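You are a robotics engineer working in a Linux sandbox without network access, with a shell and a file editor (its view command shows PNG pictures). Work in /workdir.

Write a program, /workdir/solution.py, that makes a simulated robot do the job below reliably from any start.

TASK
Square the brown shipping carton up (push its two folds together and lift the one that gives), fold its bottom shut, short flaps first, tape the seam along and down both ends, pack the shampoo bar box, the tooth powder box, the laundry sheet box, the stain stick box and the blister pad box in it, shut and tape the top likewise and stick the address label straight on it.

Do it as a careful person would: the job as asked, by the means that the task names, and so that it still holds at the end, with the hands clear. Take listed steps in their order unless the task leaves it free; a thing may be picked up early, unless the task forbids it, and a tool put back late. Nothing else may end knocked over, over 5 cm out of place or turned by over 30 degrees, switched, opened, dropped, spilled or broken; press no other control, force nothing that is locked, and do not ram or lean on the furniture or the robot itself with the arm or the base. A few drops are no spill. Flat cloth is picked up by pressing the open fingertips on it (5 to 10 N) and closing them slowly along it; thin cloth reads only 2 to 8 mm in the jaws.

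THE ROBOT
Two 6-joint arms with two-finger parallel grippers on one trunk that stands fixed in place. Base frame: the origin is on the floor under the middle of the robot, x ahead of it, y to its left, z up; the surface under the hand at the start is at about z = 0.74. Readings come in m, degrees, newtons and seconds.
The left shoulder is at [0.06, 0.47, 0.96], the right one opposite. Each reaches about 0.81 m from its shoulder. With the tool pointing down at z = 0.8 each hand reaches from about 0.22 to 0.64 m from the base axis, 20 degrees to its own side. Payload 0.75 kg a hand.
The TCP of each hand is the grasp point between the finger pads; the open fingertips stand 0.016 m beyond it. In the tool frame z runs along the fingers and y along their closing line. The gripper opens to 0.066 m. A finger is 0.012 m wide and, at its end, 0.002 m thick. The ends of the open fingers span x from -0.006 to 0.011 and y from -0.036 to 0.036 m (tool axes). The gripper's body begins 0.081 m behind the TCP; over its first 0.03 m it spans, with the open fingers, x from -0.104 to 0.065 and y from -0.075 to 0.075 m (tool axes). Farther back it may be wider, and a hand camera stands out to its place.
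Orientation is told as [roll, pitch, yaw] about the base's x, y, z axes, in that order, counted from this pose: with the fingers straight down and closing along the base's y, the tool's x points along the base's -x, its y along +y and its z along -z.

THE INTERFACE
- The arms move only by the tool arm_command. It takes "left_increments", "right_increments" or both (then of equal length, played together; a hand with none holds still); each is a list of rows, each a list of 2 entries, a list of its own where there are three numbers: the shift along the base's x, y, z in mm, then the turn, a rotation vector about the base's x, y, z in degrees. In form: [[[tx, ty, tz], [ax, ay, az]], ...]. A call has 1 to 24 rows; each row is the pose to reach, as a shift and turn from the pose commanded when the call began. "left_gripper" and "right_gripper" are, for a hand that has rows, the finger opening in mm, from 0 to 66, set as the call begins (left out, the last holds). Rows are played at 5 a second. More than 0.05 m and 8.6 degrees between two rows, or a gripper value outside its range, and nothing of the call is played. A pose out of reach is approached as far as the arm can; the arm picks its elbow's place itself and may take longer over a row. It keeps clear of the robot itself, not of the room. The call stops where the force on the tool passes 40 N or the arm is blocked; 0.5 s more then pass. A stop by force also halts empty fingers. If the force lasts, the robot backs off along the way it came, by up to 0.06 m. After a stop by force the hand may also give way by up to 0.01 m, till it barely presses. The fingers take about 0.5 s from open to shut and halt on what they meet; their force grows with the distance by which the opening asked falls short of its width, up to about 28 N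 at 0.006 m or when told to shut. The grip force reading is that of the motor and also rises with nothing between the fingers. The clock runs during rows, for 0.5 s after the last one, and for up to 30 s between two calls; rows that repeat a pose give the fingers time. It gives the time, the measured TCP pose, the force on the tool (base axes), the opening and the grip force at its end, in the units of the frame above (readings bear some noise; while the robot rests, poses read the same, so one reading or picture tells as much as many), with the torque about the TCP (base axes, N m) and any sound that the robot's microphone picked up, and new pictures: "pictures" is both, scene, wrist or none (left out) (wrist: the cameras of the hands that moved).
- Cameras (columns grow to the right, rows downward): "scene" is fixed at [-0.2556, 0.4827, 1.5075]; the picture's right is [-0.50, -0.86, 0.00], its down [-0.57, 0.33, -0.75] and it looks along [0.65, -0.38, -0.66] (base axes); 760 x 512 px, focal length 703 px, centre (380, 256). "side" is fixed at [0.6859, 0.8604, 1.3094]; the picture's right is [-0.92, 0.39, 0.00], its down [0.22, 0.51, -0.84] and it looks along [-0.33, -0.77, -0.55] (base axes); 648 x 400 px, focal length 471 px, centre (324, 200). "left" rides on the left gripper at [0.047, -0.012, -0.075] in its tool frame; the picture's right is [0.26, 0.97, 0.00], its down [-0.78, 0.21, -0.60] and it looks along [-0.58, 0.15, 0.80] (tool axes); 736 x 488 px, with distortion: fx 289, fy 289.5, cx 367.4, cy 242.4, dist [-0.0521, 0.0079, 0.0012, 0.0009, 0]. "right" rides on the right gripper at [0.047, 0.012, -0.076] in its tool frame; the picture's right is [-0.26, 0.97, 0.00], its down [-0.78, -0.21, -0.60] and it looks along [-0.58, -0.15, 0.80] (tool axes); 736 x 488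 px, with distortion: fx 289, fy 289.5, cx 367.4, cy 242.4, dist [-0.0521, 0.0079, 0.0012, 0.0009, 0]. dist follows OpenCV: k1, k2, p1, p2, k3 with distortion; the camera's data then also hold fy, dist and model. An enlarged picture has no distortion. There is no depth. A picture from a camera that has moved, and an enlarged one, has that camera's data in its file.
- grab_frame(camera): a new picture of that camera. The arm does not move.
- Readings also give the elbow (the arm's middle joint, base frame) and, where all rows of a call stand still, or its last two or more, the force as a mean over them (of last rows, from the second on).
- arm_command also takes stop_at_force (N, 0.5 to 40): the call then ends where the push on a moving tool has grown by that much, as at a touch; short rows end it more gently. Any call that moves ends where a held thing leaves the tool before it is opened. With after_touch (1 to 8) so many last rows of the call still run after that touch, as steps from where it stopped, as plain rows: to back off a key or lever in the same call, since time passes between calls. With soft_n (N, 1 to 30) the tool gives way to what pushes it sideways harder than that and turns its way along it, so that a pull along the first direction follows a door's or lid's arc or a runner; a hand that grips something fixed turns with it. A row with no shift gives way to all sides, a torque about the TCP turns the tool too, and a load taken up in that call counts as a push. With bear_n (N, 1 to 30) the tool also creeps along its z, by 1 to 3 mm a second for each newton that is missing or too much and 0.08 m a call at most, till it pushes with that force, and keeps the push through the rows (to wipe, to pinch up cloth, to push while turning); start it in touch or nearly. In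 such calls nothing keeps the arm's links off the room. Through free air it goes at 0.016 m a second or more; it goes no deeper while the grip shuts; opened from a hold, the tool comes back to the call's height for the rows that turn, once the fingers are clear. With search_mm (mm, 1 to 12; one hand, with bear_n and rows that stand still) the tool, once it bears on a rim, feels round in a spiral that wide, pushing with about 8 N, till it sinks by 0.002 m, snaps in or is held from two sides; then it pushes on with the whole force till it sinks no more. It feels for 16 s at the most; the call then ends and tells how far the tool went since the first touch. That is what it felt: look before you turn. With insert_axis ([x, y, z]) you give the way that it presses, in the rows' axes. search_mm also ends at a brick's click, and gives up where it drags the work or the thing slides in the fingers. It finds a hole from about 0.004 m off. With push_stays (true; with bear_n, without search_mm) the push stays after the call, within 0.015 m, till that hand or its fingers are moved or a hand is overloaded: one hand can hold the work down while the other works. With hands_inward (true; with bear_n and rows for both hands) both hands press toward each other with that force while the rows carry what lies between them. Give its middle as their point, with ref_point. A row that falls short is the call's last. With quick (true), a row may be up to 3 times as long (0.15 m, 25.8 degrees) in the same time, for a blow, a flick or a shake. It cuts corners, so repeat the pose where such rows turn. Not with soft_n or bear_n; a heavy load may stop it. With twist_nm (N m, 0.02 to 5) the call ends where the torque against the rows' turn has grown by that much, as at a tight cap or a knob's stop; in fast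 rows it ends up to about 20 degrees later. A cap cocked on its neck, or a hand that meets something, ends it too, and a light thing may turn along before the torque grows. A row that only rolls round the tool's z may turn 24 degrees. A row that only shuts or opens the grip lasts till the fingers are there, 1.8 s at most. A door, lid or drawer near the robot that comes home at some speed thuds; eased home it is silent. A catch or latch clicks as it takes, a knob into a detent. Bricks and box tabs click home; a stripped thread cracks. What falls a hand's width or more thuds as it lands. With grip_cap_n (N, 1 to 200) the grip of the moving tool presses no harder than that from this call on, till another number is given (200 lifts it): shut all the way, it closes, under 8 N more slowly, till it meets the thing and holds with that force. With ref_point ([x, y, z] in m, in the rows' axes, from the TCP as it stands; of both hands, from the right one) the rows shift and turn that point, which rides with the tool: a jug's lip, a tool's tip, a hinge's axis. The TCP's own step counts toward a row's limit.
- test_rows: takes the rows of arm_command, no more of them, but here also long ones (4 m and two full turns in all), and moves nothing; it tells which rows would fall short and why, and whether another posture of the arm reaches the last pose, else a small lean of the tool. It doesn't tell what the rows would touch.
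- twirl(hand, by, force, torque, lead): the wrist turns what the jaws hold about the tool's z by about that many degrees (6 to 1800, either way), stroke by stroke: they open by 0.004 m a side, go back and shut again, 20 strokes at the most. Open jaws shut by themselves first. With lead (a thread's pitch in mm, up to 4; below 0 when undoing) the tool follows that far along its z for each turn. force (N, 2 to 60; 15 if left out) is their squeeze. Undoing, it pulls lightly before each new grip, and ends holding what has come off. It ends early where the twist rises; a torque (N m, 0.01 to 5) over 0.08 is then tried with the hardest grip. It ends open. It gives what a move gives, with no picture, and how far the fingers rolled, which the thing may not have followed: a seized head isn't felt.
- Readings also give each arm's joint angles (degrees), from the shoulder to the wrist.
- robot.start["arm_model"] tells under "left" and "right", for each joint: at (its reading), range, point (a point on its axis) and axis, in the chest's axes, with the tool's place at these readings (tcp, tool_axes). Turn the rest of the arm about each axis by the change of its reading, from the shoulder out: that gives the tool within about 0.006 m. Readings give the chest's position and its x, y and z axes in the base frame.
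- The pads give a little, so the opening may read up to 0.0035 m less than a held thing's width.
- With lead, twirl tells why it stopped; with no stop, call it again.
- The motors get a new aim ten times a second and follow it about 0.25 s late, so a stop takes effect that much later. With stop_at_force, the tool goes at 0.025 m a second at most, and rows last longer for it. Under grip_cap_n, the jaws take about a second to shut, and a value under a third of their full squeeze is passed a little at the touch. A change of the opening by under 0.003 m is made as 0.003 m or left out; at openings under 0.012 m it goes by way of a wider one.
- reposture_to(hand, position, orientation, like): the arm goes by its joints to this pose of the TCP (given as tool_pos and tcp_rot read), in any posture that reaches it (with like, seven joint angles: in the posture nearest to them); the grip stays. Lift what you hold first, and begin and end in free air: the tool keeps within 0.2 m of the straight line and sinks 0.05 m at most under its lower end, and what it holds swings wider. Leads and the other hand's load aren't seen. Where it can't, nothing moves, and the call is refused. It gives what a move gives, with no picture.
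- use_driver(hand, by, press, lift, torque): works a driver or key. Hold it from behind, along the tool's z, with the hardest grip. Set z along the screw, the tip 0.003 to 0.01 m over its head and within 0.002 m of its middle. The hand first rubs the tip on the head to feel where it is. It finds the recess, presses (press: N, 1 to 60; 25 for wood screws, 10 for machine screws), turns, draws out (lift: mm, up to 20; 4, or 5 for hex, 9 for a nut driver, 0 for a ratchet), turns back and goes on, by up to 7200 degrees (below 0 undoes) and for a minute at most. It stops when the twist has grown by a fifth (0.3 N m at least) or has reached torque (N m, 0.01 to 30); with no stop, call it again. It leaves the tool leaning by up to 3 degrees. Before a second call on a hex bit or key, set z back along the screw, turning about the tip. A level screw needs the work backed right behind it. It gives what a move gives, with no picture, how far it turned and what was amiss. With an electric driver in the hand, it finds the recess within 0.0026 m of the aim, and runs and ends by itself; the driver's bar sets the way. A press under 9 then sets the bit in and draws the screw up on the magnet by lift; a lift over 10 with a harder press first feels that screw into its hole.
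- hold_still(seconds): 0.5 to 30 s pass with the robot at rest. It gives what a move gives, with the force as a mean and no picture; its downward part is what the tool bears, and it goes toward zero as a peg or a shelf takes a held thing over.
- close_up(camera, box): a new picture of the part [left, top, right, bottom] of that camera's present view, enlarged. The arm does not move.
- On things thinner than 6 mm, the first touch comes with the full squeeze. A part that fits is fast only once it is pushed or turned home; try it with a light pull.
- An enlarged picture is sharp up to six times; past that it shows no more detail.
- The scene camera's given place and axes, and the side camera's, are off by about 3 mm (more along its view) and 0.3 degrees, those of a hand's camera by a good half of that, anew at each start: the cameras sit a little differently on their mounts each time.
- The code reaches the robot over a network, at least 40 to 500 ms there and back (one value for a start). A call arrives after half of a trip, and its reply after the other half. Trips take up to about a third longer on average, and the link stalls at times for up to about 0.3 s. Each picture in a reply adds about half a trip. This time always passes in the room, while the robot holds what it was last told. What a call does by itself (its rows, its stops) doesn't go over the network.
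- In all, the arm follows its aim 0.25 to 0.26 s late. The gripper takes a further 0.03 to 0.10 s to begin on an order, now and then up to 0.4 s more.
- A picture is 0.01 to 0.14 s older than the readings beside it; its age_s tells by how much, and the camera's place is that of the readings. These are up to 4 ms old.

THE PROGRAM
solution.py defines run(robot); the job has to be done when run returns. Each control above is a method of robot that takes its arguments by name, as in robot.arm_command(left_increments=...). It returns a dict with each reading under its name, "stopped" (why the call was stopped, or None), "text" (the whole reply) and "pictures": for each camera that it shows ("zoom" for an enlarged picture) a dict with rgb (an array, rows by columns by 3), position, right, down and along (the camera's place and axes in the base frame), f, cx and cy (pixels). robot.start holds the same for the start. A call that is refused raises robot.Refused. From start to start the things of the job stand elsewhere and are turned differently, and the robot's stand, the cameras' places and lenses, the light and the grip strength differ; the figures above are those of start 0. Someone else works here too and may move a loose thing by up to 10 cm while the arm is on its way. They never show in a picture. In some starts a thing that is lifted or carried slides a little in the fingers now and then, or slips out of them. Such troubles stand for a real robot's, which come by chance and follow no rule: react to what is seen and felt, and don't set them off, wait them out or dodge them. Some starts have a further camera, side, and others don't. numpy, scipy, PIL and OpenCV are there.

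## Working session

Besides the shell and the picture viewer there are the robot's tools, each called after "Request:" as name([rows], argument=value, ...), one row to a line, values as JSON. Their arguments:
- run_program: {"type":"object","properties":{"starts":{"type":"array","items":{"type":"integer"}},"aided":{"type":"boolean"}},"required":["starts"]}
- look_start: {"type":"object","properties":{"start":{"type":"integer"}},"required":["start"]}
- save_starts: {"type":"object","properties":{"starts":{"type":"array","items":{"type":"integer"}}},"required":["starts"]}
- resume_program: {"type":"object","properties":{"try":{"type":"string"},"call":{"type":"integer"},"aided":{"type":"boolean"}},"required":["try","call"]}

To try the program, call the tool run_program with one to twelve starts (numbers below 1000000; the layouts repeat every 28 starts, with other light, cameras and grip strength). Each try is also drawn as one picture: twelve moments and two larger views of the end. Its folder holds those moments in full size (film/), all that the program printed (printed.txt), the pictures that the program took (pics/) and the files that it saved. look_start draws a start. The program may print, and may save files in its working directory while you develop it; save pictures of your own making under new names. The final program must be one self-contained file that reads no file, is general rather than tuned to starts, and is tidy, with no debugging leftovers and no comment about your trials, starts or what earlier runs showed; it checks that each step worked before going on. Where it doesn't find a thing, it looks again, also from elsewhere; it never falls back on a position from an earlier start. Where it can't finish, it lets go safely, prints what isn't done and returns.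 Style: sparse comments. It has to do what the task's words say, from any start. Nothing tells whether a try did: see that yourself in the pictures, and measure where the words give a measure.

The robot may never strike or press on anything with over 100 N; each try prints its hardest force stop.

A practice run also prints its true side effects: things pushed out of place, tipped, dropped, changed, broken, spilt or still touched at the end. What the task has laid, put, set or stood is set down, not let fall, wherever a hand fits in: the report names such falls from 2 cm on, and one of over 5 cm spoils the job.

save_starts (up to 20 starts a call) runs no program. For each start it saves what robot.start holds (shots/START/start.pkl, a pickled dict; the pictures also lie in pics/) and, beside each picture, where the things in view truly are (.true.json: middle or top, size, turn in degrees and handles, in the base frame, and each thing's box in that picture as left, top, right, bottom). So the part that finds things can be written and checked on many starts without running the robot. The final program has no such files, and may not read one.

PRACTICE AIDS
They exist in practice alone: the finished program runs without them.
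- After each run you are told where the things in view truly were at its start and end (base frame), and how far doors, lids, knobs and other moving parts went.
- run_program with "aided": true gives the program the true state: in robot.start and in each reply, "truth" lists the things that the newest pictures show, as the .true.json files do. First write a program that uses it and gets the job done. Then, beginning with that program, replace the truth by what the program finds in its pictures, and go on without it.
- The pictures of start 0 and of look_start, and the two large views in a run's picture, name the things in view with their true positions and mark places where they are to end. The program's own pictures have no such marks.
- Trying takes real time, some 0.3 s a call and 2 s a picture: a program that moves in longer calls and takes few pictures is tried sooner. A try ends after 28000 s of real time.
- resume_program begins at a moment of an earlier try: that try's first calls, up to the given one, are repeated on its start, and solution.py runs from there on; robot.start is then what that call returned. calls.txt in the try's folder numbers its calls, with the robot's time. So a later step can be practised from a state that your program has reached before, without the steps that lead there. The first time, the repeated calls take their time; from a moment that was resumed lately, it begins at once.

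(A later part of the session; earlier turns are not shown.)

Request:
run_program(starts=[82264,827694,58000,161817,863277,175953,179066,261851,937190,625570,668756,534650])

```text
start 82264: the program ran to its end; ended at 1043 s after 697 calls; force stops 0; side effects: none; picture: runs/073_start82264/film.png
truly, at the start (base frame, m): brown shipping carton middle [0.451, 0.082, 0.742], turned -99.0 degrees; shampoo bar box middle [0.273, 0.3, 0.757], turned -28.0 degrees; brown shipping carton inside top [0.407, 0.089, 0.828], turned -99.0 degrees; tooth powder box middle [0.384, 0.282, 0.758], turned -41.0 degrees; laundry sheet box middle [0.294, 0.47, 0.755], turned -89.0 degrees; stain stick box middle [0.493, 0.265, 0.756], turned -157.0 degrees; blister pad box middle [0.45, 0.438, 0.753], turned -33.0 degrees; address label middle [0.521, -0.453, 0.815], turned -78.0 degrees; brown shipping carton back bottom flap middle [0.333, -0.072, 0.752], turned to 0.0 degrees (shut 90.0, open 0.0); brown shipping carton back wall middle [0.426, -0.086, 0.752], turned to 178.0 degrees (shut 90.0, open 0.0); brown shipping carton front bottom flap middle [0.359, 0.096, 0.742], turned to 0.0 degrees (shut 90.0, open 0.0); brown shipping carton left bottom flap middle [0.368, 0.13, 0.749], turned to 0.0 degrees (shut 90.0, open 0.0); brown shipping carton back top flap middle [0.519, -0.1, 0.752], turned to 0.0 degrees (shut 90.0, open 0.0); brown shipping carton left wall middle [0.457, 0.117, 0.749], turned to 2.0 degrees (shut 90.0, open 0.0); brown shipping carton front top flap middle [0.544, 0.068, 0.742], turned to 0.0 degrees (shut 90.0, open 0.0); brown shipping carton left top flap middle [0.546, 0.103, 0.749], turned to 0.0 degrees (shut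 90.0, open 0.0)
truly, at the end (base frame, m): brown shipping carton middle [0.465, 0.029, 0.792], turned -89.0 degrees; shampoo bar box middle [0.342, 0.074, 0.764], turned 92.0 degrees; laundry sheet box middle [0.374, 0.025, 0.795], turned -67.0 degrees; address label middle [0.336, 0.031, 0.845], turned 1.0 degrees; brown shipping carton right top flap middle [0.38, -0.051, 0.839], turned to 90.0 degrees (shut 90.0, open 0.0); brown shipping carton right wall middle [0.38, -0.094, 0.792], turned to 89.9 degrees (shut 90.0, open 0.0); brown shipping carton left top flap middle [0.377, 0.107, 0.839], turned to 90.0 degrees (shut 90.0, open 0.0); brown shipping carton left wall middle [0.376, 0.15, 0.792], turned to 89.9 degrees (shut 90.0, open 0.0); brown shipping carton back top flap middle [0.335, 0.027, 0.843], turned to 90.2 degrees (shut 90.0, open 0.0); red tape gun middle [0.53, -0.289, 0.769], turned -3.0 degrees; brown shipping carton front top flap middle [0.422, 0.029, 0.843], turned to 90.2 degrees (shut 90.0, open 0.0); brown shipping carton back wall middle [0.291, 0.027, 0.792], turned to 90.1 degrees (shut 90.0, open 0.0); label feeder middle [0.547, -0.447, 0.777], turned -78.0 degrees
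truly, parts that move: brown shipping carton back bottom flap turns from 90 (shut) to 0 (open) degrees: 0 at the start, -8.9 to 90.3 on the way, 90 at the end; brown shipping carton back wall turns from 90 (shut) to 0 (open) degrees: 178 at the start, 45 to 178 on the way, 90.1 at the end; brown shipping carton front bottom flap turns from 90 (shut) to 0 (open) degrees: 0 at the start, -4.7 to 90.3 on the way, 90 at the end; brown shipping carton left bottom flap turns from 90 (shut) to 0 (open) degrees: 0 at the start, 0 to 103.3 on the way, 89.8 at the end; brown shipping carton back top flap turns from 90 (shut) to 0 (open) degrees: 0 at the start, -1.1 to 90.3 on the way, 90.2 at the end; brown shipping carton left wall turns from 90 (shut) to 0 (open) degrees: 2 at the start, 2 to 135 on the way, 89.9 at the end; brown shipping carton front top flap turns from 90 (shut) to 0 (open) degrees: 0 at the start, -0.7 to 90.3 on the way, 90.2 at the end; brown shipping carton left top flap turns from 90 (shut) to 0 (open) degrees: 0 at the start, 0 to 105.9 on the way, 90 at the end

start 827694: the program ran to its end; ended at 1050 s after 709 calls; force stops 0; side effects: none; picture: runs/073_start827694/film.png
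truly, at the start (base frame, m): brown shipping carton middle [0.371, 0.06, 0.742], turned -94.0 degrees; shampoo bar box middle [0.429, 0.24, 0.757], turned 29.0 degrees; brown shipping carton inside top [0.326, 0.063, 0.828], turned -94.0 degrees; tooth powder box middle [0.243, 0.386, 0.758], turned -124.0 degrees; laundry sheet box middle [0.6, 0.073, 0.755], turned -116.0 degrees; stain stick box middle [0.423, 0.42, 0.756], turned 128.0 degrees; blister pad box middle [0.577, 0.255, 0.753], turned 100.0 degrees; address label middle [0.499, -0.502, 0.815], turned -112.0 degrees; label feeder middle [0.523, -0.512, 0.777], turned -112.0 degrees; brown shipping carton left wall middle [0.373, 0.095, 0.749], turned to 2.0 degrees (shut 90.0, open 0.0); brown shipping carton left top flap middle [0.463, 0.09, 0.749], turned to 0.0 degrees (shut 90.0, open 0.0); brown shipping carton left bottom flap middle [0.283, 0.101, 0.749], turned to 0.0 degrees (shut 90.0, open 0.0); brown shipping carton front top flap middle [0.464, 0.054, 0.742], turned to 0.0 degrees (shut 90.0, open 0.0); brown shipping carton front bottom flap middle [0.277, 0.066, 0.742], turned to 0.0 degrees (shut 90.0, open 0.0); red tape gun middle [0.378, -0.308, 0.769], turned 19.0 degrees
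truly, at the end (base frame, m): brown shipping carton middle [0.46, 0.03, 0.792], turned -85.0 degrees; laundry sheet box middle [0.365, 0.02, 0.795], turned 118.0 degrees; address label middle [0.333, 0.02, 0.845], turned 5.0 degrees; red tape gun middle [0.377, -0.314, 0.769], turned 18.0 degrees; brown shipping carton left top flap middle [0.366, 0.101, 0.839], turned to 90.0 degrees (shut 90.0, open 0.0); brown shipping carton right top flap middle [0.381, -0.056, 0.839], turned to 90.0 degrees (shut 90.0, open 0.0); brown shipping carton left wall middle [0.363, 0.144, 0.792], turned to 90.3 degrees (shut 90.0, open 0.0); brown shipping carton right wall middle [0.385, -0.099, 0.792], turned to 90.3 degrees (shut 90.0, open 0.0); brown shipping carton back top flap middle [0.33, 0.019, 0.843], turned to 90.2 degrees (shut 90.0, open 0.0); brown shipping carton front top flap middle [0.417, 0.026, 0.843], turned to 90.2 degrees (shut 90.0, open 0.0); brown shipping carton back wall middle [0.287, 0.015, 0.792], turned to 89.7 degrees (shut 90.0, open 0.0); label feeder middle [0.523, -0.512, 0.777], turned -112.0 degrees
truly, parts that move: brown shipping carton left wall turns from 90 (shut) to 0 (open) degrees: 2 at the start, 2 to 90.9 on the way, 90.3 at the end; brown shipping carton left top flap turns from 90 (shut) to 0 (open) degrees: 0 at the start, 0 to 107.3 on the way, 90 at the end; brown shipping carton left bottom flap turns from 90 (shut) to 0 (open) degrees: 0 at the start, 0 to 103.1 on the way, 89.7 at the end; brown shipping carton front top flap turns from 90 (shut) to 0 (open) degrees: 0 at the start, -0.2 to 90.3 on the way, 90.2 at the end; brown shipping carton front bottom flap turns from 90 (shut) to 0 (open) degrees: 0 at the start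, -3.9 to 90.3 on the way, 90 at the end; brown shipping carton back wall turns from 90 (shut) to 0 (open) degrees: 178 at the start, 45 to 178 on the way, 89.7 at the end; brown shipping carton back bottom flap turns from 90 (shut) to 0 (open) degrees: 0 at the start, -8.4 to 90.3 on the way, 90 at the end; brown shipping carton back top flap turns from 90 (shut) to 0 (open) degrees: 0 at the start, -0.5 to 90.3 on the way, 90.2 at the end

start 58000: the program ran to its end; ended at 413 s after 301 calls; force stops 0; side effects: none; picture: runs/073_start58000/film.png
truly, at the start (base frame, m): brown shipping carton middle [0.463, 0.098, 0.742], turned -92.0 degrees; shampoo bar box middle [0.571, 0.346, 0.757], turned -37.0 degrees; brown shipping carton inside top [0.418, 0.1, 0.828], turned -92.0 degrees; tooth powder box middle [0.416, 0.4, 0.758], turned -170.0 degrees; laundry sheet box middle [0.71, 0.352, 0.755], turned 110.0 degrees; stain stick box middle [0.655, 0.18, 0.756], turned 49.0 degrees; blister pad box middle [0.606, 0.454, 0.753], turned -45.0 degrees; address label middle [0.613, -0.43, 0.815], turned -90.0 degrees; brown shipping carton back bottom flap middle [0.362, -0.068, 0.752], turned to 0.0 degrees (shut 90.0, open 0.0); brown shipping carton right bottom flap middle [0.364, -0.103, 0.745], turned to -0.0 degrees (shut 90.0, open 0.0); brown shipping carton back wall middle [0.456, -0.072, 0.752], turned to 178.0 degrees (shut 90.0, open 0.0); brown shipping carton front bottom flap middle [0.369, 0.102, 0.742], turned to 0.0 degrees (shut 90.0, open 0.0); brown shipping carton back top flap middle [0.55, -0.076, 0.752], turned to 0.0 degrees (shut 90.0, open 0.0); brown shipping carton left bottom flap middle [0.375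, 0.137, 0.749], turned to 0.0 degrees (shut 90.0, open 0.0); brown shipping carton left wall middle [0.464, 0.133, 0.749], turned to 2.0 degrees (shut 90.0, open 0.0); red tape gun middle [0.517, -0.291, 0.769], turned 10.0 degrees
truly, at the end (base frame, m): brown shipping carton middle [0.322, 0.217, 0.936], turned -7.0 degrees; shampoo bar box middle [0.454, 0.607, 0.757], turned -161.0 degrees; brown shipping carton inside top [0.33, 0.281, 0.863], turned -7.0 degrees; tooth powder box middle [0.416, 0.4, 0.758], turned -170.0 degrees; laundry sheet box middle [0.663, 0.359, 0.755], turned 110.0 degrees; blister pad box middle [0.473, 0.507, 0.753], turned -175.0 degrees; address label middle [0.613, -0.43, 0.815], turned -90.0 degrees; brown shipping carton front bottom flap middle [0.333, 0.304, 0.967], turned to -11.6 degrees (shut 90.0, open 0.0); brown shipping carton front top flap middle [0.312, 0.126, 0.913], turned to 1.0 degrees (shut 90.0, open 0.0); brown shipping carton left bottom flap middle [0.264, 0.325, 0.886], turned to 26.0 degrees (shut 90.0, open 0.0); brown shipping carton left wall middle [0.238, 0.246, 0.858], turned to 66.4 degrees (shut 90.0, open 0.0); brown shipping carton left top flap middle [0.228, 0.16, 0.836], turned to 0.0 degrees (shut 90.0, open 0.0); brown shipping carton right bottom flap middle [0.466, 0.302, 0.87], turned to 35.1 degrees (shut 90.0, open 0.0); brown shipping carton right wall middle [0.479, 0.218, 0.859], turned to 66.4 degrees (shut 90.0, open 0.0); brown shipping carton right top flap middle [0.469, 0.131, 0.838], turned to -0.2 degrees (shut 90.0, open 0.0); brown shipping carton back wall middle [0.394, 0.247, 0.781], turned to 113.6 degrees (shut 90.0, open 0.0)
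truly, parts that move: brown shipping carton back bottom flap turns from 90 (shut) to 0 (open) degrees: 0 at the start, -64.4 to 2.3 on the way, -24.7 at the end; brown shipping carton right bottom flap turns from 90 (shut) to 0 (open) degrees: -0 at the start, -0 to 69.9 on the way, 35.1 at the end; brown shipping carton back wall turns from 90 (shut) to 0 (open) degrees: 178 at the start, 45 to 178 on the way, 113.6 at the end; brown shipping carton front bottom flap turns from 90 (shut) to 0 (open) degrees: 0 at the start, -30.1 to 0.1 on the way, -11.6 at the end; brown shipping carton back top flap turns from 90 (shut) to 0 (open) degrees: 0 at the start, -17.8 to 2.2 on the way, -17.3 at the end; brown shipping carton left bottom flap turns from 90 (shut) to 0 (open) degrees: 0 at the start, 0 to 68.6 on the way, 26 at the end; brown shipping carton left wall turns from 90 (shut) to 0 (open) degrees: 2 at the start, 2 to 135 on the way, 66.4 at the end; brown shipping carton left top flap turns from 90 (shut) to 0 (open) degrees: 0 at the start, 0 to 0.3 on the way, 0 at the end
Gave up: the carton is not to be seen where it should be. Not done: bend the bottom's long flaps in; shut the bottom; tape the bottom's first half; turn the carton; tape the bottom's second half; lay the carton over; set it upright; pack the shampoo bar box; pack the tooth powder box; pack the blister pad box; pack the stain stick box; pack the laundry sheet box; fold the top's short flaps; bend the top's long flaps in; shut the top; tape the top's first half; turn the carton; tape the top's second half; lay the label on; press it down

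start 161817: the program ran to its end; ended at 1356 s after 850 calls; force stops 0; side effects: none; picture: runs/073_start161817/film.png
truly, at the start (base frame, m): brown shipping carton middle [0.361, 0.037, 0.742], turned -93.0 degrees; shampoo bar box middle [0.392, 0.432, 0.757], turned -22.0 degrees; brown shipping carton inside top [0.316, 0.04, 0.828], turned -93.0 degrees; tooth powder box middle [0.272, 0.453, 0.758], turned 14.0 degrees; laundry sheet box middle [0.365, 0.311, 0.755], turned 123.0 degrees; stain stick box middle [0.636, 0.083, 0.756], turned 31.0 degrees; blister pad box middle [0.552, 0.203, 0.753], turned -8.0 degrees; address label middle [0.627, -0.489, 0.815], turned -102.0 degrees; brown shipping carton back wall middle [0.351, -0.132, 0.752], turned to 178.0 degrees (shut 90.0, open 0.0); brown shipping carton left wall middle [0.363, 0.072, 0.749], turned to 2.0 degrees (shut 90.0, open 0.0); brown shipping carton back bottom flap middle [0.257, -0.127, 0.752], turned to 0.0 degrees (shut 90.0, open 0.0); brown shipping carton front bottom flap middle [0.267, 0.043, 0.742], turned to 0.0 degrees (shut 90.0, open 0.0); brown shipping carton back top flap middle [0.444, -0.138, 0.752], turned to 0.0 degrees (shut 90.0, open 0.0); brown shipping carton left bottom flap middle [0.273, 0.077, 0.749], turned to 0.0 degrees (shut 90.0, open 0.0); brown shipping carton front top flap middle [0.454, 0.032, 0.742], turned to 0.0 degrees (shut 90.0, open 0.0); brown shipping carton left top flap middle [0.452, 0.067, 0.749], turned to 0.0 degrees (shut 90.0, open 0.0)
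truly, at the end (base frame, m): brown shipping carton middle [0.462, 0.03, 0.792], turned -86.0 degrees; address label middle [0.337, 0.026, 0.845], turned 4.0 degrees; brown shipping carton right top flap middle [0.381, -0.054, 0.839], turned to 89.9 degrees (shut 90.0, open 0.0); brown shipping carton left top flap middle [0.369, 0.102, 0.839], turned to 89.9 degrees (shut 90.0, open 0.0); red tape gun middle [0.418, -0.326, 0.769], turned 11.0 degrees; brown shipping carton right wall middle [0.384, -0.098, 0.792], turned to 90.1 degrees (shut 90.0, open 0.0); brown shipping carton left wall middle [0.366, 0.145, 0.792], turned to 90.1 degrees (shut 90.0, open 0.0); brown shipping carton back top flap middle [0.331, 0.021, 0.843], turned to 90.2 degrees (shut 90.0, open 0.0); brown shipping carton front top flap middle [0.419, 0.027, 0.843], turned to 90.2 degrees (shut 90.0, open 0.0); brown shipping carton back wall middle [0.288, 0.018, 0.792], turned to 89.9 degrees (shut 90.0, open 0.0); brown shipping carton back bottom flap middle [0.331, 0.021, 0.742], turned to 90.0 degrees (shut 90.0, open 0.0); brown shipping carton front bottom flap middle [0.419, 0.027, 0.742], turned to 90.0 degrees (shut 90.0, open 0.0)
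truly, parts that move: brown shipping carton back wall turns from 90 (shut) to 0 (open) degrees: 178 at the start, 45 to 178 on the way, 89.9 at the end; brown shipping carton left wall turns from 90 (shut) to 0 (open) degrees: 2 at the start, 2 to 135 on the way, 90.1 at the end; brown shipping carton back bottom flap turns from 90 (shut) to 0 (open) degrees: 0 at the start, -9.5 to 90.3 on the way, 90 at the end; brown shipping carton front bottom flap turns from 90 (shut) to 0 (open) degrees: 0 at the start, -4.7 to 90.3 on the way, 90 at the end; brown shipping carton back top flap turns from 90 (shut) to 0 (open) degrees: 0 at the start, -1.3 to 90.3 on the way, 90.2 at the end; brown shipping carton left bottom flap turns from 90 (shut) to 0 (open) degrees: 0 at the start, 0 to 102.4 on the way, 89.7 at the end; brown shipping carton front top flap turns from 90 (shut) to 0 (open) degrees: 0 at the start, -1.5 to 90.3 on the way, 90.2 at the end; brown shipping carton left top flap turns from 90 (shut) to 0 (open) degrees: 0 at the start, 0 to 106.9 on the way, 89.9 at the end

start 863277: the program ran to its end; ended at 1051 s after 691 calls; force stops 0; side effects: none; picture: runs/073_start863277/film.png
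truly, at the start (base frame, m): brown shipping carton middle [0.447, 0.091, 0.742], turned -94.0 degrees; shampoo bar box middle [0.374, 0.376, 0.757], turned -178.0 degrees; brown shipping carton inside top [0.402, 0.095, 0.828], turned -94.0 degrees; tooth powder box middle [0.51, 0.356, 0.758], turned -23.0 degrees; laundry sheet box middle [0.598, 0.466, 0.755], turned 5.0 degrees; stain stick box middle [0.545, 0.561, 0.756], turned -170.0 degrees; blister pad box middle [0.732, 0.308, 0.753], turned -6.0 degrees; address label middle [0.538, -0.456, 0.815], turned -97.0 degrees; brown shipping carton left bottom flap middle [0.36, 0.133, 0.749], turned to 0.0 degrees (shut 90.0, open 0.0); brown shipping carton left wall middle [0.449, 0.126, 0.749], turned to 2.0 degrees (shut 90.0, open 0.0); brown shipping carton back bottom flap middle [0.34, -0.071, 0.752], turned to 0.0 degrees (shut 90.0, open 0.0); brown shipping carton right bottom flap middle [0.341, -0.106, 0.745], turned to -0.0 degrees (shut 90.0, open 0.0); brown shipping carton front bottom flap middle [0.353, 0.098, 0.742], turned to 0.0 degrees (shut 90.0, open 0.0); brown shipping carton left top flap middle [0.539, 0.119, 0.749], turned to 0.0 degrees (shut 90.0, open 0.0); brown shipping carton back wall middle [0.434, -0.078, 0.752], turned to 178.0 degrees (shut 90.0, open 0.0); brown shipping carton right wall middle [0.431, -0.113, 0.745], turned to 2.0 degrees (shut 90.0, open 0.0)
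truly, at the end (base frame, m): brown shipping carton middle [0.464, 0.026, 0.792], turned -92.0 degrees; laundry sheet box middle [0.371, 0.028, 0.795], turned 110.0 degrees; address label middle [0.335, 0.035, 0.845], turned -2.0 degrees; brown shipping carton right top flap middle [0.374, -0.049, 0.839], turned to 90.0 degrees (shut 90.0, open 0.0); brown shipping carton right wall middle [0.372, -0.092, 0.792], turned to 89.9 degrees (shut 90.0, open 0.0); brown shipping carton left top flap middle [0.38, 0.108, 0.839], turned to 90.0 degrees (shut 90.0, open 0.0); brown shipping carton left wall middle [0.382, 0.151, 0.792], turned to 89.9 degrees (shut 90.0, open 0.0); brown shipping carton back top flap middle [0.334, 0.031, 0.843], turned to 90.2 degrees (shut 90.0, open 0.0); brown shipping carton front top flap middle [0.421, 0.028, 0.843], turned to 90.2 degrees (shut 90.0, open 0.0); brown shipping carton back wall middle [0.29, 0.033, 0.792], turned to 90.1 degrees (shut 90.0, open 0.0); red tape gun middle [0.572, -0.255, 0.769], turned 6.0 degrees; label feeder middle [0.563, -0.46, 0.777], turned -97.0 degrees
truly, parts that move: brown shipping carton left bottom flap turns from 90 (shut) to 0 (open) degrees: 0 at the start, 0 to 105.8 on the way, 89.7 at the end; brown shipping carton left wall turns from 90 (shut) to 0 (open) degrees: 2 at the start, 2 to 135 on the way, 89.9 at the end; brown shipping carton back bottom flap turns from 90 (shut) to 0 (open) degrees: 0 at the start, -7.5 to 90.3 on the way, 90 at the end; brown shipping carton right bottom flap turns from 90 (shut) to 0 (open) degrees: -0 at the start, -0 to 106.5 on the way, 89.7 at the end; brown shipping carton front bottom flap turns from 90 (shut) to 0 (open) degrees: 0 at the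 start, -3.1 to 90.3 on the way, 90 at the end; brown shipping carton left top flap turns from 90 (shut) to 0 (open) degrees: 0 at the start, 0 to 106.5 on the way, 90 at the end; brown shipping carton back wall turns from 90 (shut) to 0 (open) degrees: 178 at the start, 45 to 178 on the way, 90.1 at the end; brown shipping carton right wall turns from 90 (shut) to 0 (open) degrees: 2 at the start, 2 to 135 on the way, 89.9 at the end

start 175953: the program ran to its end; ended at 1030 s after 697 calls; force stops 0; side effects: none; picture: runs/073_start175953/film.png
truly, at the start (base frame, m): brown shipping carton middle [0.322, -0.007, 0.742], turned -84.0 degrees; shampoo bar box middle [0.305, 0.198, 0.757], turned 100.0 degrees; brown shipping carton inside top [0.278, -0.011, 0.828], turned -84.0 degrees; tooth powder box middle [0.362, 0.366, 0.758], turned 18.0 degrees; laundry sheet box middle [0.509, 0.338, 0.755], turned 149.0 degrees; stain stick box middle [0.244, 0.333, 0.756], turned -129.0 degrees; blister pad box middle [0.556, 0.142, 0.753], turned -24.0 degrees; address label middle [0.599, -0.459, 0.815], turned -121.0 degrees; brown shipping carton left wall middle [0.319, 0.028, 0.749], turned to 2.0 degrees (shut 90.0, open 0.0); brown shipping carton left top flap middle [0.408, 0.037, 0.749], turned to 0.0 degrees (shut 90.0, open 0.0); brown shipping carton front top flap middle [0.416, 0.003, 0.742], turned to 0.0 degrees (shut 90.0, open 0.0); brown shipping carton back wall middle [0.339, -0.176, 0.752], turned to 178.0 degrees (shut 90.0, open 0.0); brown shipping carton back top flap middle [0.433, -0.167, 0.752], turned to 0.0 degrees (shut 90.0, open 0.0); brown shipping carton left bottom flap middle [0.229, 0.019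, 0.749], turned to 0.0 degrees (shut 90.0, open 0.0); brown shipping carton front bottom flap middle [0.229, -0.016, 0.742], turned to 0.0 degrees (shut 90.0, open 0.0); brown shipping carton back bottom flap middle [0.246, -0.185, 0.752], turned to 0.0 degrees (shut 90.0, open 0.0)
truly, at the end (base frame, m): brown shipping carton middle [0.472, 0.021, 0.792], turned -89.0 degrees; laundry sheet box middle [0.377, 0.021, 0.795], turned -66.0 degrees; address label middle [0.343, 0.025, 0.845], turned 1.0 degrees; brown shipping carton right top flap middle [0.388, -0.057, 0.839], turned to 90.0 degrees (shut 90.0, open 0.0); brown shipping carton left top flap middle [0.382, 0.1, 0.839], turned to 90.0 degrees (shut 90.0, open 0.0); brown shipping carton right wall middle [0.387, -0.1, 0.792], turned to 91.7 degrees (shut 90.0, open 0.0); brown shipping carton left wall middle [0.382, 0.144, 0.792], turned to 91.7 degrees (shut 90.0, open 0.0); red tape gun middle [0.346, -0.41, 0.769], turned 18.0 degrees; brown shipping carton back top flap middle [0.341, 0.023, 0.843], turned to 90.2 degrees (shut 90.0, open 0.0); brown shipping carton front top flap middle [0.428, 0.02, 0.843], turned to 90.2 degrees (shut 90.0, open 0.0); brown shipping carton back wall middle [0.298, 0.022, 0.792], turned to 88.3 degrees (shut 90.0, open 0.0); brown shipping carton back bottom flap middle [0.341, 0.023, 0.742], turned to 90.0 degrees (shut 90.0, open 0.0); brown shipping carton front bottom flap middle [0.428, 0.02, 0.742], turned to 90.0 degrees (shut 90.0, open 0.0); label feeder middle [0.621, -0.473, 0.777], turned -121.0 degrees
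truly, parts that move: brown shipping carton left wall turns from 90 (shut) to 0 (open) degrees: 2 at the start, 2 to 135 on the way, 91.7 at the end; brown shipping carton left top flap turns from 90 (shut) to 0 (open) degrees: 0 at the start, 0 to 105.3 on the way, 90 at the end; brown shipping carton front top flap turns from 90 (shut) to 0 (open) degrees: 0 at the start, -0.5 to 90.3 on the way, 90.2 at the end; brown shipping carton back wall turns from 90 (shut) to 0 (open) degrees: 178 at the start, 45 to 178 on the way, 88.3 at the end; brown shipping carton back top flap turns from 90 (shut) to 0 (open) degrees: 0 at the start, -1.6 to 90.3 on the way, 90.2 at the end; brown shipping carton left bottom flap turns from 90 (shut) to 0 (open) degrees: 0 at the start, 0 to 103 on the way, 89.7 at the end; brown shipping carton front bottom flap turns from 90 (shut) to 0 (open) degrees: 0 at the start, -3.9 to 90.3 on the way, 90 at the end; brown shipping carton back bottom flap turns from 90 (shut) to 0 (open) degrees: 0 at the start, -8.9 to 90.3 on the way, 90 at the end

start 179066: the program ran to its end; ended at 1056 s after 700 calls; force stops 0; side effects: none; picture: runs/073_start179066/film.png
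truly, at the start (base frame, m): brown shipping carton middle [0.492, 0.003, 0.742], turned -115.0 degrees; shampoo bar box middle [0.571, 0.206, 0.757], turned -156.0 degrees; brown shipping carton inside top [0.452, 0.023, 0.828], turned -115.0 degrees; tooth powder box middle [0.319, 0.424, 0.758], turned 122.0 degrees; laundry sheet box middle [0.285, 0.136, 0.755], turned 169.0 degrees; stain stick box middle [0.575, 0.348, 0.756], turned 71.0 degrees; blister pad box middle [0.406, 0.304, 0.753], turned 90.0 degrees; address label middle [0.465, -0.582, 0.815], turned -62.0 degrees; brown shipping carton left bottom flap middle [0.426, 0.074, 0.749], turned to 0.0 degrees (shut 90.0, open 0.0); brown shipping carton front bottom flap middle [0.407, 0.044, 0.742], turned to 0.0 degrees (shut 90.0, open 0.0); brown shipping carton left wall middle [0.507, 0.035, 0.749], turned to 2.0 degrees (shut 90.0, open 0.0); brown shipping carton back bottom flap middle [0.334, -0.11, 0.752], turned to 0.0 degrees (shut 90.0, open 0.0); brown shipping carton right bottom flap middle [0.323, -0.143, 0.745], turned to -0.0 degrees (shut 90.0, open 0.0); brown shipping carton left top flap middle [0.588, -0.004, 0.749], turned to 0.0 degrees (shut 90.0, open 0.0); brown shipping carton back wall middle [0.419, -0.15, 0.752], turned to 178.0 degrees (shut 90.0, open 0.0); brown shipping carton front top flap middle [0.577, -0.037, 0.742], turned to 0.0 degrees (shut 90.0, open 0.0)
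truly, at the end (base frame, m): brown shipping carton middle [0.466, 0.022, 0.792], turned -90.0 degrees; tooth powder box middle [0.418, 0.088, 0.765], turned 91.0 degrees; laundry sheet box middle [0.369, 0.023, 0.795], turned 112.0 degrees; address label middle [0.338, 0.024, 0.845], turned 0.0 degrees; brown shipping carton right top flap middle [0.378, -0.056, 0.839], turned to 90.0 degrees (shut 90.0, open 0.0); brown shipping carton right wall middle [0.378, -0.099, 0.792], turned to 90.0 degrees (shut 90.0, open 0.0); brown shipping carton left top flap middle [0.379, 0.101, 0.839], turned to 90.0 degrees (shut 90.0, open 0.0); brown shipping carton left wall middle [0.379, 0.145, 0.792], turned to 90.0 degrees (shut 90.0, open 0.0); red tape gun middle [0.485, -0.366, 0.769], turned -4.0 degrees; brown shipping carton back top flap middle [0.335, 0.023, 0.843], turned to 90.2 degrees (shut 90.0, open 0.0); brown shipping carton left bottom flap middle [0.379, 0.101, 0.745], turned to 89.7 degrees (shut 90.0, open 0.0); brown shipping carton front top flap middle [0.422, 0.023, 0.843], turned to 90.2 degrees (shut 90.0, open 0.0); brown shipping carton back wall middle [0.292, 0.023, 0.792], turned to 90.0 degrees (shut 90.0, open 0.0); label feeder middle [0.488, -0.57, 0.777], turned -62.0 degrees
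truly, parts that move: brown shipping carton left bottom flap turns from 90 (shut) to 0 (open) degrees: 0 at the start, 0 to 103.1 on the way, 89.7 at the end; brown shipping carton front bottom flap turns from 90 (shut) to 0 (open) degrees: 0 at the start, -4.9 to 90.3 on the way, 90 at the end; brown shipping carton left wall turns from 90 (shut) to 0 (open) degrees: 2 at the start, 2 to 135 on the way, 90 at the end; brown shipping carton back bottom flap turns from 90 (shut) to 0 (open) degrees: 0 at the start, -9.3 to 90.3 on the way, 90 at the end; brown shipping carton right bottom flap turns from 90 (shut) to 0 (open) degrees: -0 at the start, -0 to 106.4 on the way, 89.7 at the end; brown shipping carton left top flap turns from 90 (shut) to 0 (open) degrees: 0 at the start, 0 to 107.8 on the way, 90 at the end; brown shipping carton back wall turns from 90 (shut) to 0 (open) degrees: 178 at the start, 45 to 178 on the way, 90 at the end; brown shipping carton front top flap turns from 90 (shut) to 0 (open) degrees: 0 at the start, -0.5 to 90.3 on the way, 90.2 at the end

start 261851: the program ran to its end; ended at 1200 s after 745 calls; force stops 0; side effects: none; picture: runs/073_start261851/film.png
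truly, at the start (base frame, m): brown shipping carton middle [0.492, 0.143, 0.742], turned -91.0 degrees; shampoo bar box middle [0.3, 0.195, 0.757], turned -110.0 degrees; brown shipping carton inside top [0.448, 0.144, 0.828], turned -91.0 degrees; tooth powder box middle [0.34, 0.46, 0.758], turned -67.0 degrees; laundry sheet box middle [0.441, 0.515, 0.755], turned 105.0 degrees; stain stick box middle [0.641, 0.31, 0.756], turned 14.0 degrees; blister pad box middle [0.385, 0.315, 0.753], turned 166.0 degrees; address label middle [0.431, -0.468, 0.815], turned -82.0 degrees; brown shipping carton back bottom flap middle [0.395, -0.025, 0.752], turned to 0.0 degrees (shut 90.0, open 0.0); brown shipping carton right bottom flap middle [0.398, -0.06, 0.745], turned to -0.0 degrees (shut 90.0, open 0.0); brown shipping carton front bottom flap middle [0.398, 0.145, 0.742], turned to 0.0 degrees (shut 90.0, open 0.0); brown shipping carton back wall middle [0.488, -0.027, 0.752], turned to 178.0 degrees (shut 90.0, open 0.0); brown shipping carton left bottom flap middle [0.403, 0.18, 0.749], turned to 0.0 degrees (shut 90.0, open 0.0); brown shipping carton left wall middle [0.493, 0.178, 0.749], turned to 2.0 degrees (shut 90.0, open 0.0); brown shipping carton back top flap middle [0.582, -0.029, 0.752], turned to 0.0 degrees (shut 90.0, open 0.0); red tape gun middle [0.44, -0.284, 0.769], turned -3.0 degrees
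truly, at the end (base frame, m): brown shipping carton middle [0.47, 0.031, 0.792], turned -86.0 degrees; laundry sheet box middle [0.379, 0.023, 0.795], turned 116.0 degrees; address label middle [0.342, 0.026, 0.845], turned 4.0 degrees; brown shipping carton right top flap middle [0.389, -0.053, 0.839], turned to 90.0 degrees (shut 90.0, open 0.0); brown shipping carton left top flap middle [0.378, 0.104, 0.839], turned to 90.0 degrees (shut 90.0, open 0.0); brown shipping carton right wall middle [0.391, -0.096, 0.792], turned to 90.0 degrees (shut 90.0, open 0.0); brown shipping carton left wall middle [0.375, 0.147, 0.792], turned to 90.0 degrees (shut 90.0, open 0.0); red tape gun middle [0.434, -0.289, 0.769], turned -3.0 degrees; brown shipping carton back top flap middle [0.34, 0.023, 0.843], turned to 90.2 degrees (shut 90.0, open 0.0); brown shipping carton front top flap middle [0.427, 0.028, 0.843], turned to 90.2 degrees (shut 90.0, open 0.0); label feeder middle [0.457, -0.464, 0.777], turned -82.0 degrees; brown shipping carton back wall middle [0.297, 0.02, 0.792], turned to 90.0 degrees (shut 90.0, open 0.0); brown shipping carton back bottom flap middle [0.34, 0.023, 0.742], turned to 90.0 degrees (shut 90.0, open 0.0); brown shipping carton front bottom flap middle [0.427, 0.028, 0.742], turned to 90.0 degrees (shut 90.0, open 0.0)
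truly, parts that move: brown shipping carton back bottom flap turns from 90 (shut) to 0 (open) degrees: 0 at the start, -8.1 to 90.3 on the way, 90 at the end; brown shipping carton right bottom flap turns from 90 (shut) to 0 (open) degrees: -0 at the start, -0 to 106.3 on the way, 89.8 at the end; brown shipping carton front bottom flap turns from 90 (shut) to 0 (open) degrees: 0 at the start, -5.2 to 90.3 on the way, 90 at the end; brown shipping carton back wall turns from 90 (shut) to 0 (open) degrees: 178 at the start, 45 to 178 on the way, 90 at the end; brown shipping carton left bottom flap turns from 90 (shut) to 0 (open) degrees: 0 at the start, 0 to 101.5 on the way, 89.7 at the end; brown shipping carton left wall turns from 90 (shut) to 0 (open) degrees: 2 at the start, 2 to 135 on the way, 90 at the end; brown shipping carton back top flap turns from 90 (shut) to 0 (open) degrees: 0 at the start, -2.6 to 90.3 on the way, 90.2 at the end; brown shipping carton left top flap turns from 90 (shut) to 0 (open) degrees: 0 at the start, 0 to 107 on the way, 90 at the end

start 937190: the program ran to its end; ended at 1029 s after 721 calls; force stops 0; side effects: none; picture: runs/073_start937190/film.png
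truly, at the start (base frame, m): brown shipping carton middle [0.353, 0.094, 0.742], turned -91.0 degrees; shampoo bar box middle [0.271, 0.509, 0.757], turned 117.0 degrees; brown shipping carton inside top [0.308, 0.095, 0.828], turned -91.0 degrees; tooth powder box middle [0.446, 0.499, 0.758], turned -16.0 degrees; laundry sheet box middle [0.392, 0.304, 0.755], turned -120.0 degrees; stain stick box middle [0.576, 0.132, 0.756], turned -32.0 degrees; blister pad box middle [0.544, 0.397, 0.753], turned -84.0 degrees; address label middle [0.475, -0.442, 0.815], turned -114.0 degrees; brown shipping carton back bottom flap middle [0.256, -0.073, 0.752], turned to 0.0 degrees (shut 90.0, open 0.0); brown shipping carton front bottom flap middle [0.259, 0.096, 0.742], turned to 0.0 degrees (shut 90.0, open 0.0); brown shipping carton back wall middle [0.349, -0.075, 0.752], turned to 178.0 degrees (shut 90.0, open 0.0); brown shipping carton left bottom flap middle [0.264, 0.131, 0.749], turned to 0.0 degrees (shut 90.0, open 0.0); brown shipping carton left wall middle [0.354, 0.13, 0.749], turned to 2.0 degrees (shut 90.0, open 0.0); brown shipping carton back top flap middle [0.443, -0.077, 0.752], turned to 0.0 degrees (shut 90.0, open 0.0); brown shipping carton front top flap middle [0.447, 0.092, 0.742], turned to 0.0 degrees (shut 90.0, open 0.0); brown shipping carton left top flap middle [0.444, 0.128, 0.749], turned to 0.0 degrees (shut 90.0, open 0.0)
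truly, at the end (base frame, m): brown shipping carton middle [0.464, 0.026, 0.792], turned -88.0 degrees; laundry sheet box middle [0.369, 0.024, 0.795], turned -64.0 degrees; address label middle [0.333, 0.024, 0.845], turned 3.0 degrees; red tape gun middle [0.4, -0.266, 0.769], turned 10.0 degrees; brown shipping carton right top flap middle [0.381, -0.056, 0.839], turned to 89.9 degrees (shut 90.0, open 0.0); brown shipping carton right wall middle [0.383, -0.099, 0.792], turned to 90.2 degrees (shut 90.0, open 0.0); brown shipping carton left top flap middle [0.374, 0.101, 0.839], turned to 89.9 degrees (shut 90.0, open 0.0); brown shipping carton left wall middle [0.372, 0.144, 0.792], turned to 90.2 degrees (shut 90.0, open 0.0); brown shipping carton back top flap middle [0.334, 0.021, 0.843], turned to 90.2 degrees (shut 90.0, open 0.0); brown shipping carton front top flap middle [0.421, 0.024, 0.843], turned to 90.2 degrees (shut 90.0, open 0.0); brown shipping carton left bottom flap middle [0.374, 0.101, 0.745], turned to 89.7 degrees (shut 90.0, open 0.0); brown shipping carton back wall middle [0.291, 0.019, 0.792], turned to 89.8 degrees (shut 90.0, open 0.0); label feeder middle [0.498, -0.453, 0.777], turned -114.0 degrees; brown shipping carton back bottom flap middle [0.334, 0.021, 0.742], turned to 90.0 degrees (shut 90.0, open 0.0); brown shipping carton front bottom flap middle [0.421, 0.024, 0.742], turned to 90.0 degrees (shut 90.0, open 0.0)
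truly, parts that move: brown shipping carton back bottom flap turns from 90 (shut) to 0 (open) degrees: 0 at the start, -8.9 to 90.3 on the way, 90 at the end; brown shipping carton front bottom flap turns from 90 (shut) to 0 (open) degrees: 0 at the start, -3.2 to 90.3 on the way, 90 at the end; brown shipping carton back wall turns from 90 (shut) to 0 (open) degrees: 178 at the start, 45 to 178 on the way, 89.8 at the end; brown shipping carton left bottom flap turns from 90 (shut) to 0 (open) degrees: 0 at the start, 0 to 106.3 on the way, 89.7 at the end; brown shipping carton left wall turns from 90 (shut) to 0 (open) degrees: 2 at the start, 2 to 135 on the way, 90.2 at the end; brown shipping carton back top flap turns from 90 (shut) to 0 (open) degrees: 0 at the start, -0.9 to 90.3 on the way, 90.2 at the end; brown shipping carton front top flap turns from 90 (shut) to 0 (open) degrees: 0 at the start, -1.5 to 90.3 on the way, 90.2 at the end; brown shipping carton left top flap turns from 90 (shut) to 0 (open) degrees: 0 at the start, 0 to 107 on the way, 89.9 at the end

start 625570: the program ran to its end; ended at 1198 s after 718 calls; force stops 0; side effects: none; picture: runs/073_start625570/film.png
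truly, at the start (base frame, m): brown shipping carton middle [0.402, 0.041, 0.742], turned -86.0 degrees; shampoo bar box middle [0.338, 0.303, 0.757], turned 49.0 degrees; brown shipping carton inside top [0.358, 0.038, 0.828], turned -86.0 degrees; tooth powder box middle [0.333, 0.446, 0.758], turned 85.0 degrees; laundry sheet box middle [0.433, 0.28, 0.755], turned -88.0 degrees; stain stick box middle [0.668, 0.173, 0.756], turned 108.0 degrees; blister pad box middle [0.568, 0.31, 0.753], turned -175.0 degrees; address label middle [0.563, -0.48, 0.815], turned -90.0 degrees; brown shipping carton front bottom flap middle [0.309, 0.035, 0.742], turned to 0.0 degrees (shut 90.0, open 0.0); brown shipping carton back bottom flap middle [0.319, -0.135, 0.752], turned to 0.0 degrees (shut 90.0, open 0.0); brown shipping carton left bottom flap middle [0.311, 0.07, 0.749], turned to 0.0 degrees (shut 90.0, open 0.0); brown shipping carton back wall middle [0.413, -0.129, 0.752], turned to 178.0 degrees (shut 90.0, open 0.0); brown shipping carton left wall middle [0.4, 0.076, 0.749], turned to 2.0 degrees (shut 90.0, open 0.0); brown shipping carton left top flap middle [0.49, 0.082, 0.749], turned to 0.0 degrees (shut 90.0, open 0.0); brown shipping carton front top flap middle [0.496, 0.047, 0.742], turned to 0.0 degrees (shut 90.0, open 0.0); brown shipping carton back top flap middle [0.507, -0.123, 0.752], turned to 0.0 degrees (shut 90.0, open 0.0)
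truly, at the end (base frame, m): brown shipping carton middle [0.462, 0.023, 0.792], turned -87.0 degrees; laundry sheet box middle [0.367, 0.02, 0.795], turned -64.0 degrees; address label middle [0.332, 0.022, 0.845], turned 3.0 degrees; brown shipping carton right top flap middle [0.379, -0.058, 0.839], turned to 89.9 degrees (shut 90.0, open 0.0); brown shipping carton right wall middle [0.38, -0.101, 0.792], turned to 91.3 degrees (shut 90.0, open 0.0); brown shipping carton left top flap middle [0.37, 0.099, 0.839], turned to 89.9 degrees (shut 90.0, open 0.0); brown shipping carton left wall middle [0.369, 0.143, 0.792], turned to 91.3 degrees (shut 90.0, open 0.0); red tape gun middle [0.471, -0.342, 0.769], turned 9.0 degrees; brown shipping carton back top flap middle [0.331, 0.021, 0.843], turned to 90.2 degrees (shut 90.0, open 0.0); brown shipping carton front top flap middle [0.418, 0.021, 0.843], turned to 90.2 degrees (shut 90.0, open 0.0); brown shipping carton back wall middle [0.288, 0.019, 0.792], turned to 88.7 degrees (shut 90.0, open 0.0); brown shipping carton back bottom flap middle [0.331, 0.021, 0.742], turned to 90.0 degrees (shut 90.0, open 0.0); brown shipping carton front bottom flap middle [0.418, 0.021, 0.742], turned to 90.0 degrees (shut 90.0, open 0.0); label feeder middle [0.589, -0.48, 0.777], turned -90.0 degrees
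truly, parts that move: brown shipping carton front bottom flap turns from 90 (shut) to 0 (open) degrees: 0 at the start, -3.1 to 90.3 on the way, 90 at the end; brown shipping carton back bottom flap turns from 90 (shut) to 0 (open) degrees: 0 at the start, -8.4 to 90.3 on the way, 90 at the end; brown shipping carton left bottom flap turns from 90 (shut) to 0 (open) degrees: 0 at the start, 0 to 107.6 on the way, 89.7 at the end; brown shipping carton back wall turns from 90 (shut) to 0 (open) degrees: 178 at the start, 45 to 178 on the way, 88.7 at the end; brown shipping carton left wall turns from 90 (shut) to 0 (open) degrees: 2 at the start, 2 to 135 on the way, 91.3 at the end; brown shipping carton left top flap turns from 90 (shut) to 0 (open) degrees: 0 at the start, 0 to 106.3 on the way, 89.9 at the end; brown shipping carton front top flap turns from 90 (shut) to 0 (open) degrees: 0 at the start, -0.9 to 90.3 on the way, 90.2 at the end; brown shipping carton back top flap turns from 90 (shut) to 0 (open) degrees: 0 at the start, -2.1 to 90.3 on the way, 90.2 at the end

start 668756: the program ran to its end; ended at 892 s after 666 calls; force stops 0; side effects: none; picture: runs/073_start668756/film.png
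truly, at the start (base frame, m): brown shipping carton middle [0.453, 0.055, 0.742], turned -90.0 degrees; shampoo bar box middle [0.347, 0.211, 0.757], turned -172.0 degrees; brown shipping carton inside top [0.408, 0.055, 0.828], turned -90.0 degrees; tooth powder box middle [0.343, 0.333, 0.758], turned 2.0 degrees; laundry sheet box middle [0.433, 0.348, 0.755], turned -107.0 degrees; stain stick box middle [0.536, 0.237, 0.756], turned 175.0 degrees; blister pad box middle [0.659, 0.205, 0.753], turned -173.0 degrees; address label middle [0.563, -0.48, 0.815], turned -90.0 degrees; brown shipping carton left bottom flap middle [0.363, 0.09, 0.749], turned to 0.0 degrees (shut 90.0, open 0.0); brown shipping carton left wall middle [0.453, 0.09, 0.749], turned to 2.0 degrees (shut 90.0, open 0.0); brown shipping carton front bottom flap middle [0.359, 0.055, 0.742], turned to 0.0 degrees (shut 90.0, open 0.0); brown shipping carton left top flap middle [0.543, 0.09, 0.749], turned to 0.0 degrees (shut 90.0, open 0.0); brown shipping carton back bottom flap middle [0.359, -0.115, 0.752], turned to 0.0 degrees (shut 90.0, open 0.0); brown shipping carton front top flap middle [0.547, 0.055, 0.742], turned to 0.0 degrees (shut 90.0, open 0.0); brown shipping carton right bottom flap middle [0.363, -0.15, 0.745], turned to -0.0 degrees (shut 90.0, open 0.0); brown shipping carton back wall middle [0.453, -0.115, 0.752], turned to 178.0 degrees (shut 90.0, open 0.0)
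truly, at the end (base frame, m): brown shipping carton middle [0.301, 0.016, 0.792], turned 90.0 degrees; laundry sheet box middle [0.433, 0.348, 0.755], turned -107.0 degrees; stain stick box middle [0.536, 0.237, 0.756], turned 175.0 degrees; blister pad box middle [0.423, 0.077, 0.76], turned 89.0 degrees; address label middle [0.563, -0.48, 0.815], turned -90.0 degrees; brown shipping carton right top flap middle [0.387, 0.137, 0.882], turned to 1.3 degrees (shut 90.0, open 0.0); brown shipping carton left top flap middle [0.388, -0.105, 0.882], turned to 1.4 degrees (shut 90.0, open 0.0); brown shipping carton back top flap middle [0.474, 0.016, 0.886], turned to 1.2 degrees (shut 90.0, open 0.0); brown shipping carton right wall middle [0.388, 0.138, 0.792], turned to 90.0 degrees (shut 90.0, open 0.0); brown shipping carton left wall middle [0.388, -0.106, 0.792], turned to 90.0 degrees (shut 90.0, open 0.0); brown shipping carton front top flap middle [0.3, 0.016, 0.886], turned to -0.6 degrees (shut 90.0, open 0.0); red tape gun middle [0.469, -0.345, 0.769], turned 10.0 degrees; brown shipping carton back wall middle [0.475, 0.016, 0.792], turned to 90.0 degrees (shut 90.0, open 0.0); brown shipping carton right bottom flap middle [0.388, 0.095, 0.746], turned to 89.9 degrees (shut 90.0, open 0.0); brown shipping carton left bottom flap middle [0.388, -0.063, 0.746], turned to 89.9 degrees (shut 90.0, open 0.0)
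truly, parts that move: brown shipping carton left bottom flap turns from 90 (shut) to 0 (open) degrees: 0 at the start, 0 to 101.1 on the way, 89.9 at the end; brown shipping carton left wall turns from 90 (shut) to 0 (open) degrees: 2 at the start, 2 to 135 on the way, 90 at the end; brown shipping carton front bottom flap turns from 90 (shut) to 0 (open) degrees: 0 at the start, -4.6 to 90.3 on the way, 90.2 at the end; brown shipping carton left top flap turns from 90 (shut) to 0 (open) degrees: 0 at the start, 0 to 6.2 on the way, 1.4 at the end; brown shipping carton back bottom flap turns from 90 (shut) to 0 (open) degrees: 0 at the start, -9.6 to 90.3 on the way, 90.2 at the end; brown shipping carton front top flap turns from 90 (shut) to 0 (open) degrees: 0 at the start, -0.9 to 1.2 on the way, -0.6 at the end; brown shipping carton right bottom flap turns from 90 (shut) to 0 (open) degrees: -0 at the start, -0 to 108.4 on the way, 89.9 at the end; brown shipping carton back wall turns from 90 (shut) to 0 (open) degrees: 178 at the start, 45 to 178 on the way, 90 at the end
Gave up: the stain stick box is not where it was. Not done: pack the stain stick box; pack the laundry sheet box; fold the top's short flaps; bend the top's long flaps in; shut the top; tape the top's first half; turn the carton; tape the top's second half; lay the label on; press it down

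start 534650: the program ran to its end; ended at 1219 s after 802 calls; force stops 0; side effects: none; picture: runs/073_start534650/film.png
truly, at the start (base frame, m): brown shipping carton middle [0.384, 0.008, 0.742], turned -64.0 degrees; shampoo bar box middle [0.347, 0.305, 0.757], turned -47.0 degrees; brown shipping carton inside top [0.344, -0.012, 0.828], turned -64.0 degrees; tooth powder box middle [0.346, 0.441, 0.758], turned 129.0 degrees; laundry sheet box middle [0.485, 0.437, 0.755], turned -145.0 degrees; stain stick box middle [0.478, 0.266, 0.756], turned 171.0 degrees; blister pad box middle [0.622, 0.264, 0.753], turned -43.0 degrees; address label middle [0.552, -0.493, 0.815], turned -86.0 degrees; brown shipping carton left top flap middle [0.449, 0.079, 0.749], turned to 0.0 degrees (shut 90.0, open 0.0); brown shipping carton left wall middle [0.368, 0.04, 0.749], turned to 2.0 degrees (shut 90.0, open 0.0); brown shipping carton front top flap middle [0.468, 0.049, 0.742], turned to 0.0 degrees (shut 90.0, open 0.0); brown shipping carton left bottom flap middle [0.288, 0.0, 0.749], turned to 0.0 degrees (shut 90.0, open 0.0); brown shipping carton front bottom flap middle [0.3, -0.033, 0.742], turned to 0.0 degrees (shut 90.0, open 0.0); brown shipping carton back bottom flap middle [0.374, -0.186, 0.752], turned to 0.0 degrees (shut 90.0, open 0.0); brown shipping carton back wall middle [0.458, -0.145, 0.752], turned to 178.0 degrees (shut 90.0, open 0.0); brown shipping carton right bottom flap middle [0.393, -0.216, 0.745], turned to -0.0 degrees (shut 90.0, open 0.0)
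truly, at the end (base frame, m): brown shipping carton middle [0.462, 0.025, 0.792], turned -85.0 degrees; laundry sheet box middle [0.367, 0.02, 0.795], turned -63.0 degrees; address label middle [0.334, 0.018, 0.845], turned 5.0 degrees; brown shipping carton left top flap middle [0.368, 0.098, 0.839], turned to 90.0 degrees (shut 90.0, open 0.0); brown shipping carton right top flap middle [0.383, -0.059, 0.839], turned to 90.0 degrees (shut 90.0, open 0.0); brown shipping carton left wall middle [0.365, 0.141, 0.792], turned to 91.0 degrees (shut 90.0, open 0.0); brown shipping carton right wall middle [0.385, -0.102, 0.792], turned to 91.0 degrees (shut 90.0, open 0.0); brown shipping carton back top flap middle [0.332, 0.018, 0.843], turned to 90.2 degrees (shut 90.0, open 0.0); red tape gun middle [0.52, -0.312, 0.769], turned 9.0 degrees; brown shipping carton front top flap middle [0.419, 0.022, 0.843], turned to 90.2 degrees (shut 90.0, open 0.0); brown shipping carton back wall middle [0.289, 0.014, 0.792], turned to 89.0 degrees (shut 90.0, open 0.0); brown shipping carton back bottom flap middle [0.332, 0.018, 0.742], turned to 90.0 degrees (shut 90.0, open 0.0); brown shipping carton front bottom flap middle [0.419, 0.022, 0.742], turned to 90.0 degrees (shut 90.0, open 0.0); label feeder middle [0.578, -0.491, 0.777], turned -86.0 degrees
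truly, parts that move: brown shipping carton left top flap turns from 90 (shut) to 0 (open) degrees: 0 at the start, -0.9 to 106.9 on the way, 90 at the end; brown shipping carton left wall turns from 90 (shut) to 0 (open) degrees: 2 at the start, 2 to 135 on the way, 91 at the end; brown shipping carton front top flap turns from 90 (shut) to 0 (open) degrees: 0 at the start, -0.8 to 90.3 on the way, 90.2 at the end; brown shipping carton left bottom flap turns from 90 (shut) to 0 (open) degrees: 0 at the start, 0 to 104.9 on the way, 89.7 at the end; brown shipping carton front bottom flap turns from 90 (shut) to 0 (open) degrees: 0 at the start, -4.5 to 90.3 on the way, 90 at the end; brown shipping carton back bottom flap turns from 90 (shut) to 0 (open) degrees: 0 at the start, -8.5 to 90.3 on the way, 90 at the end; brown shipping carton back wall turns from 90 (shut) to 0 (open) degrees: 178 at the start, 45 to 178 on the way, 89 at the end; brown shipping carton right bottom flap turns from 90 (shut) to 0 (open) degrees: -0 at the start, -0 to 104.2 on the way, 89.7 at the end
```

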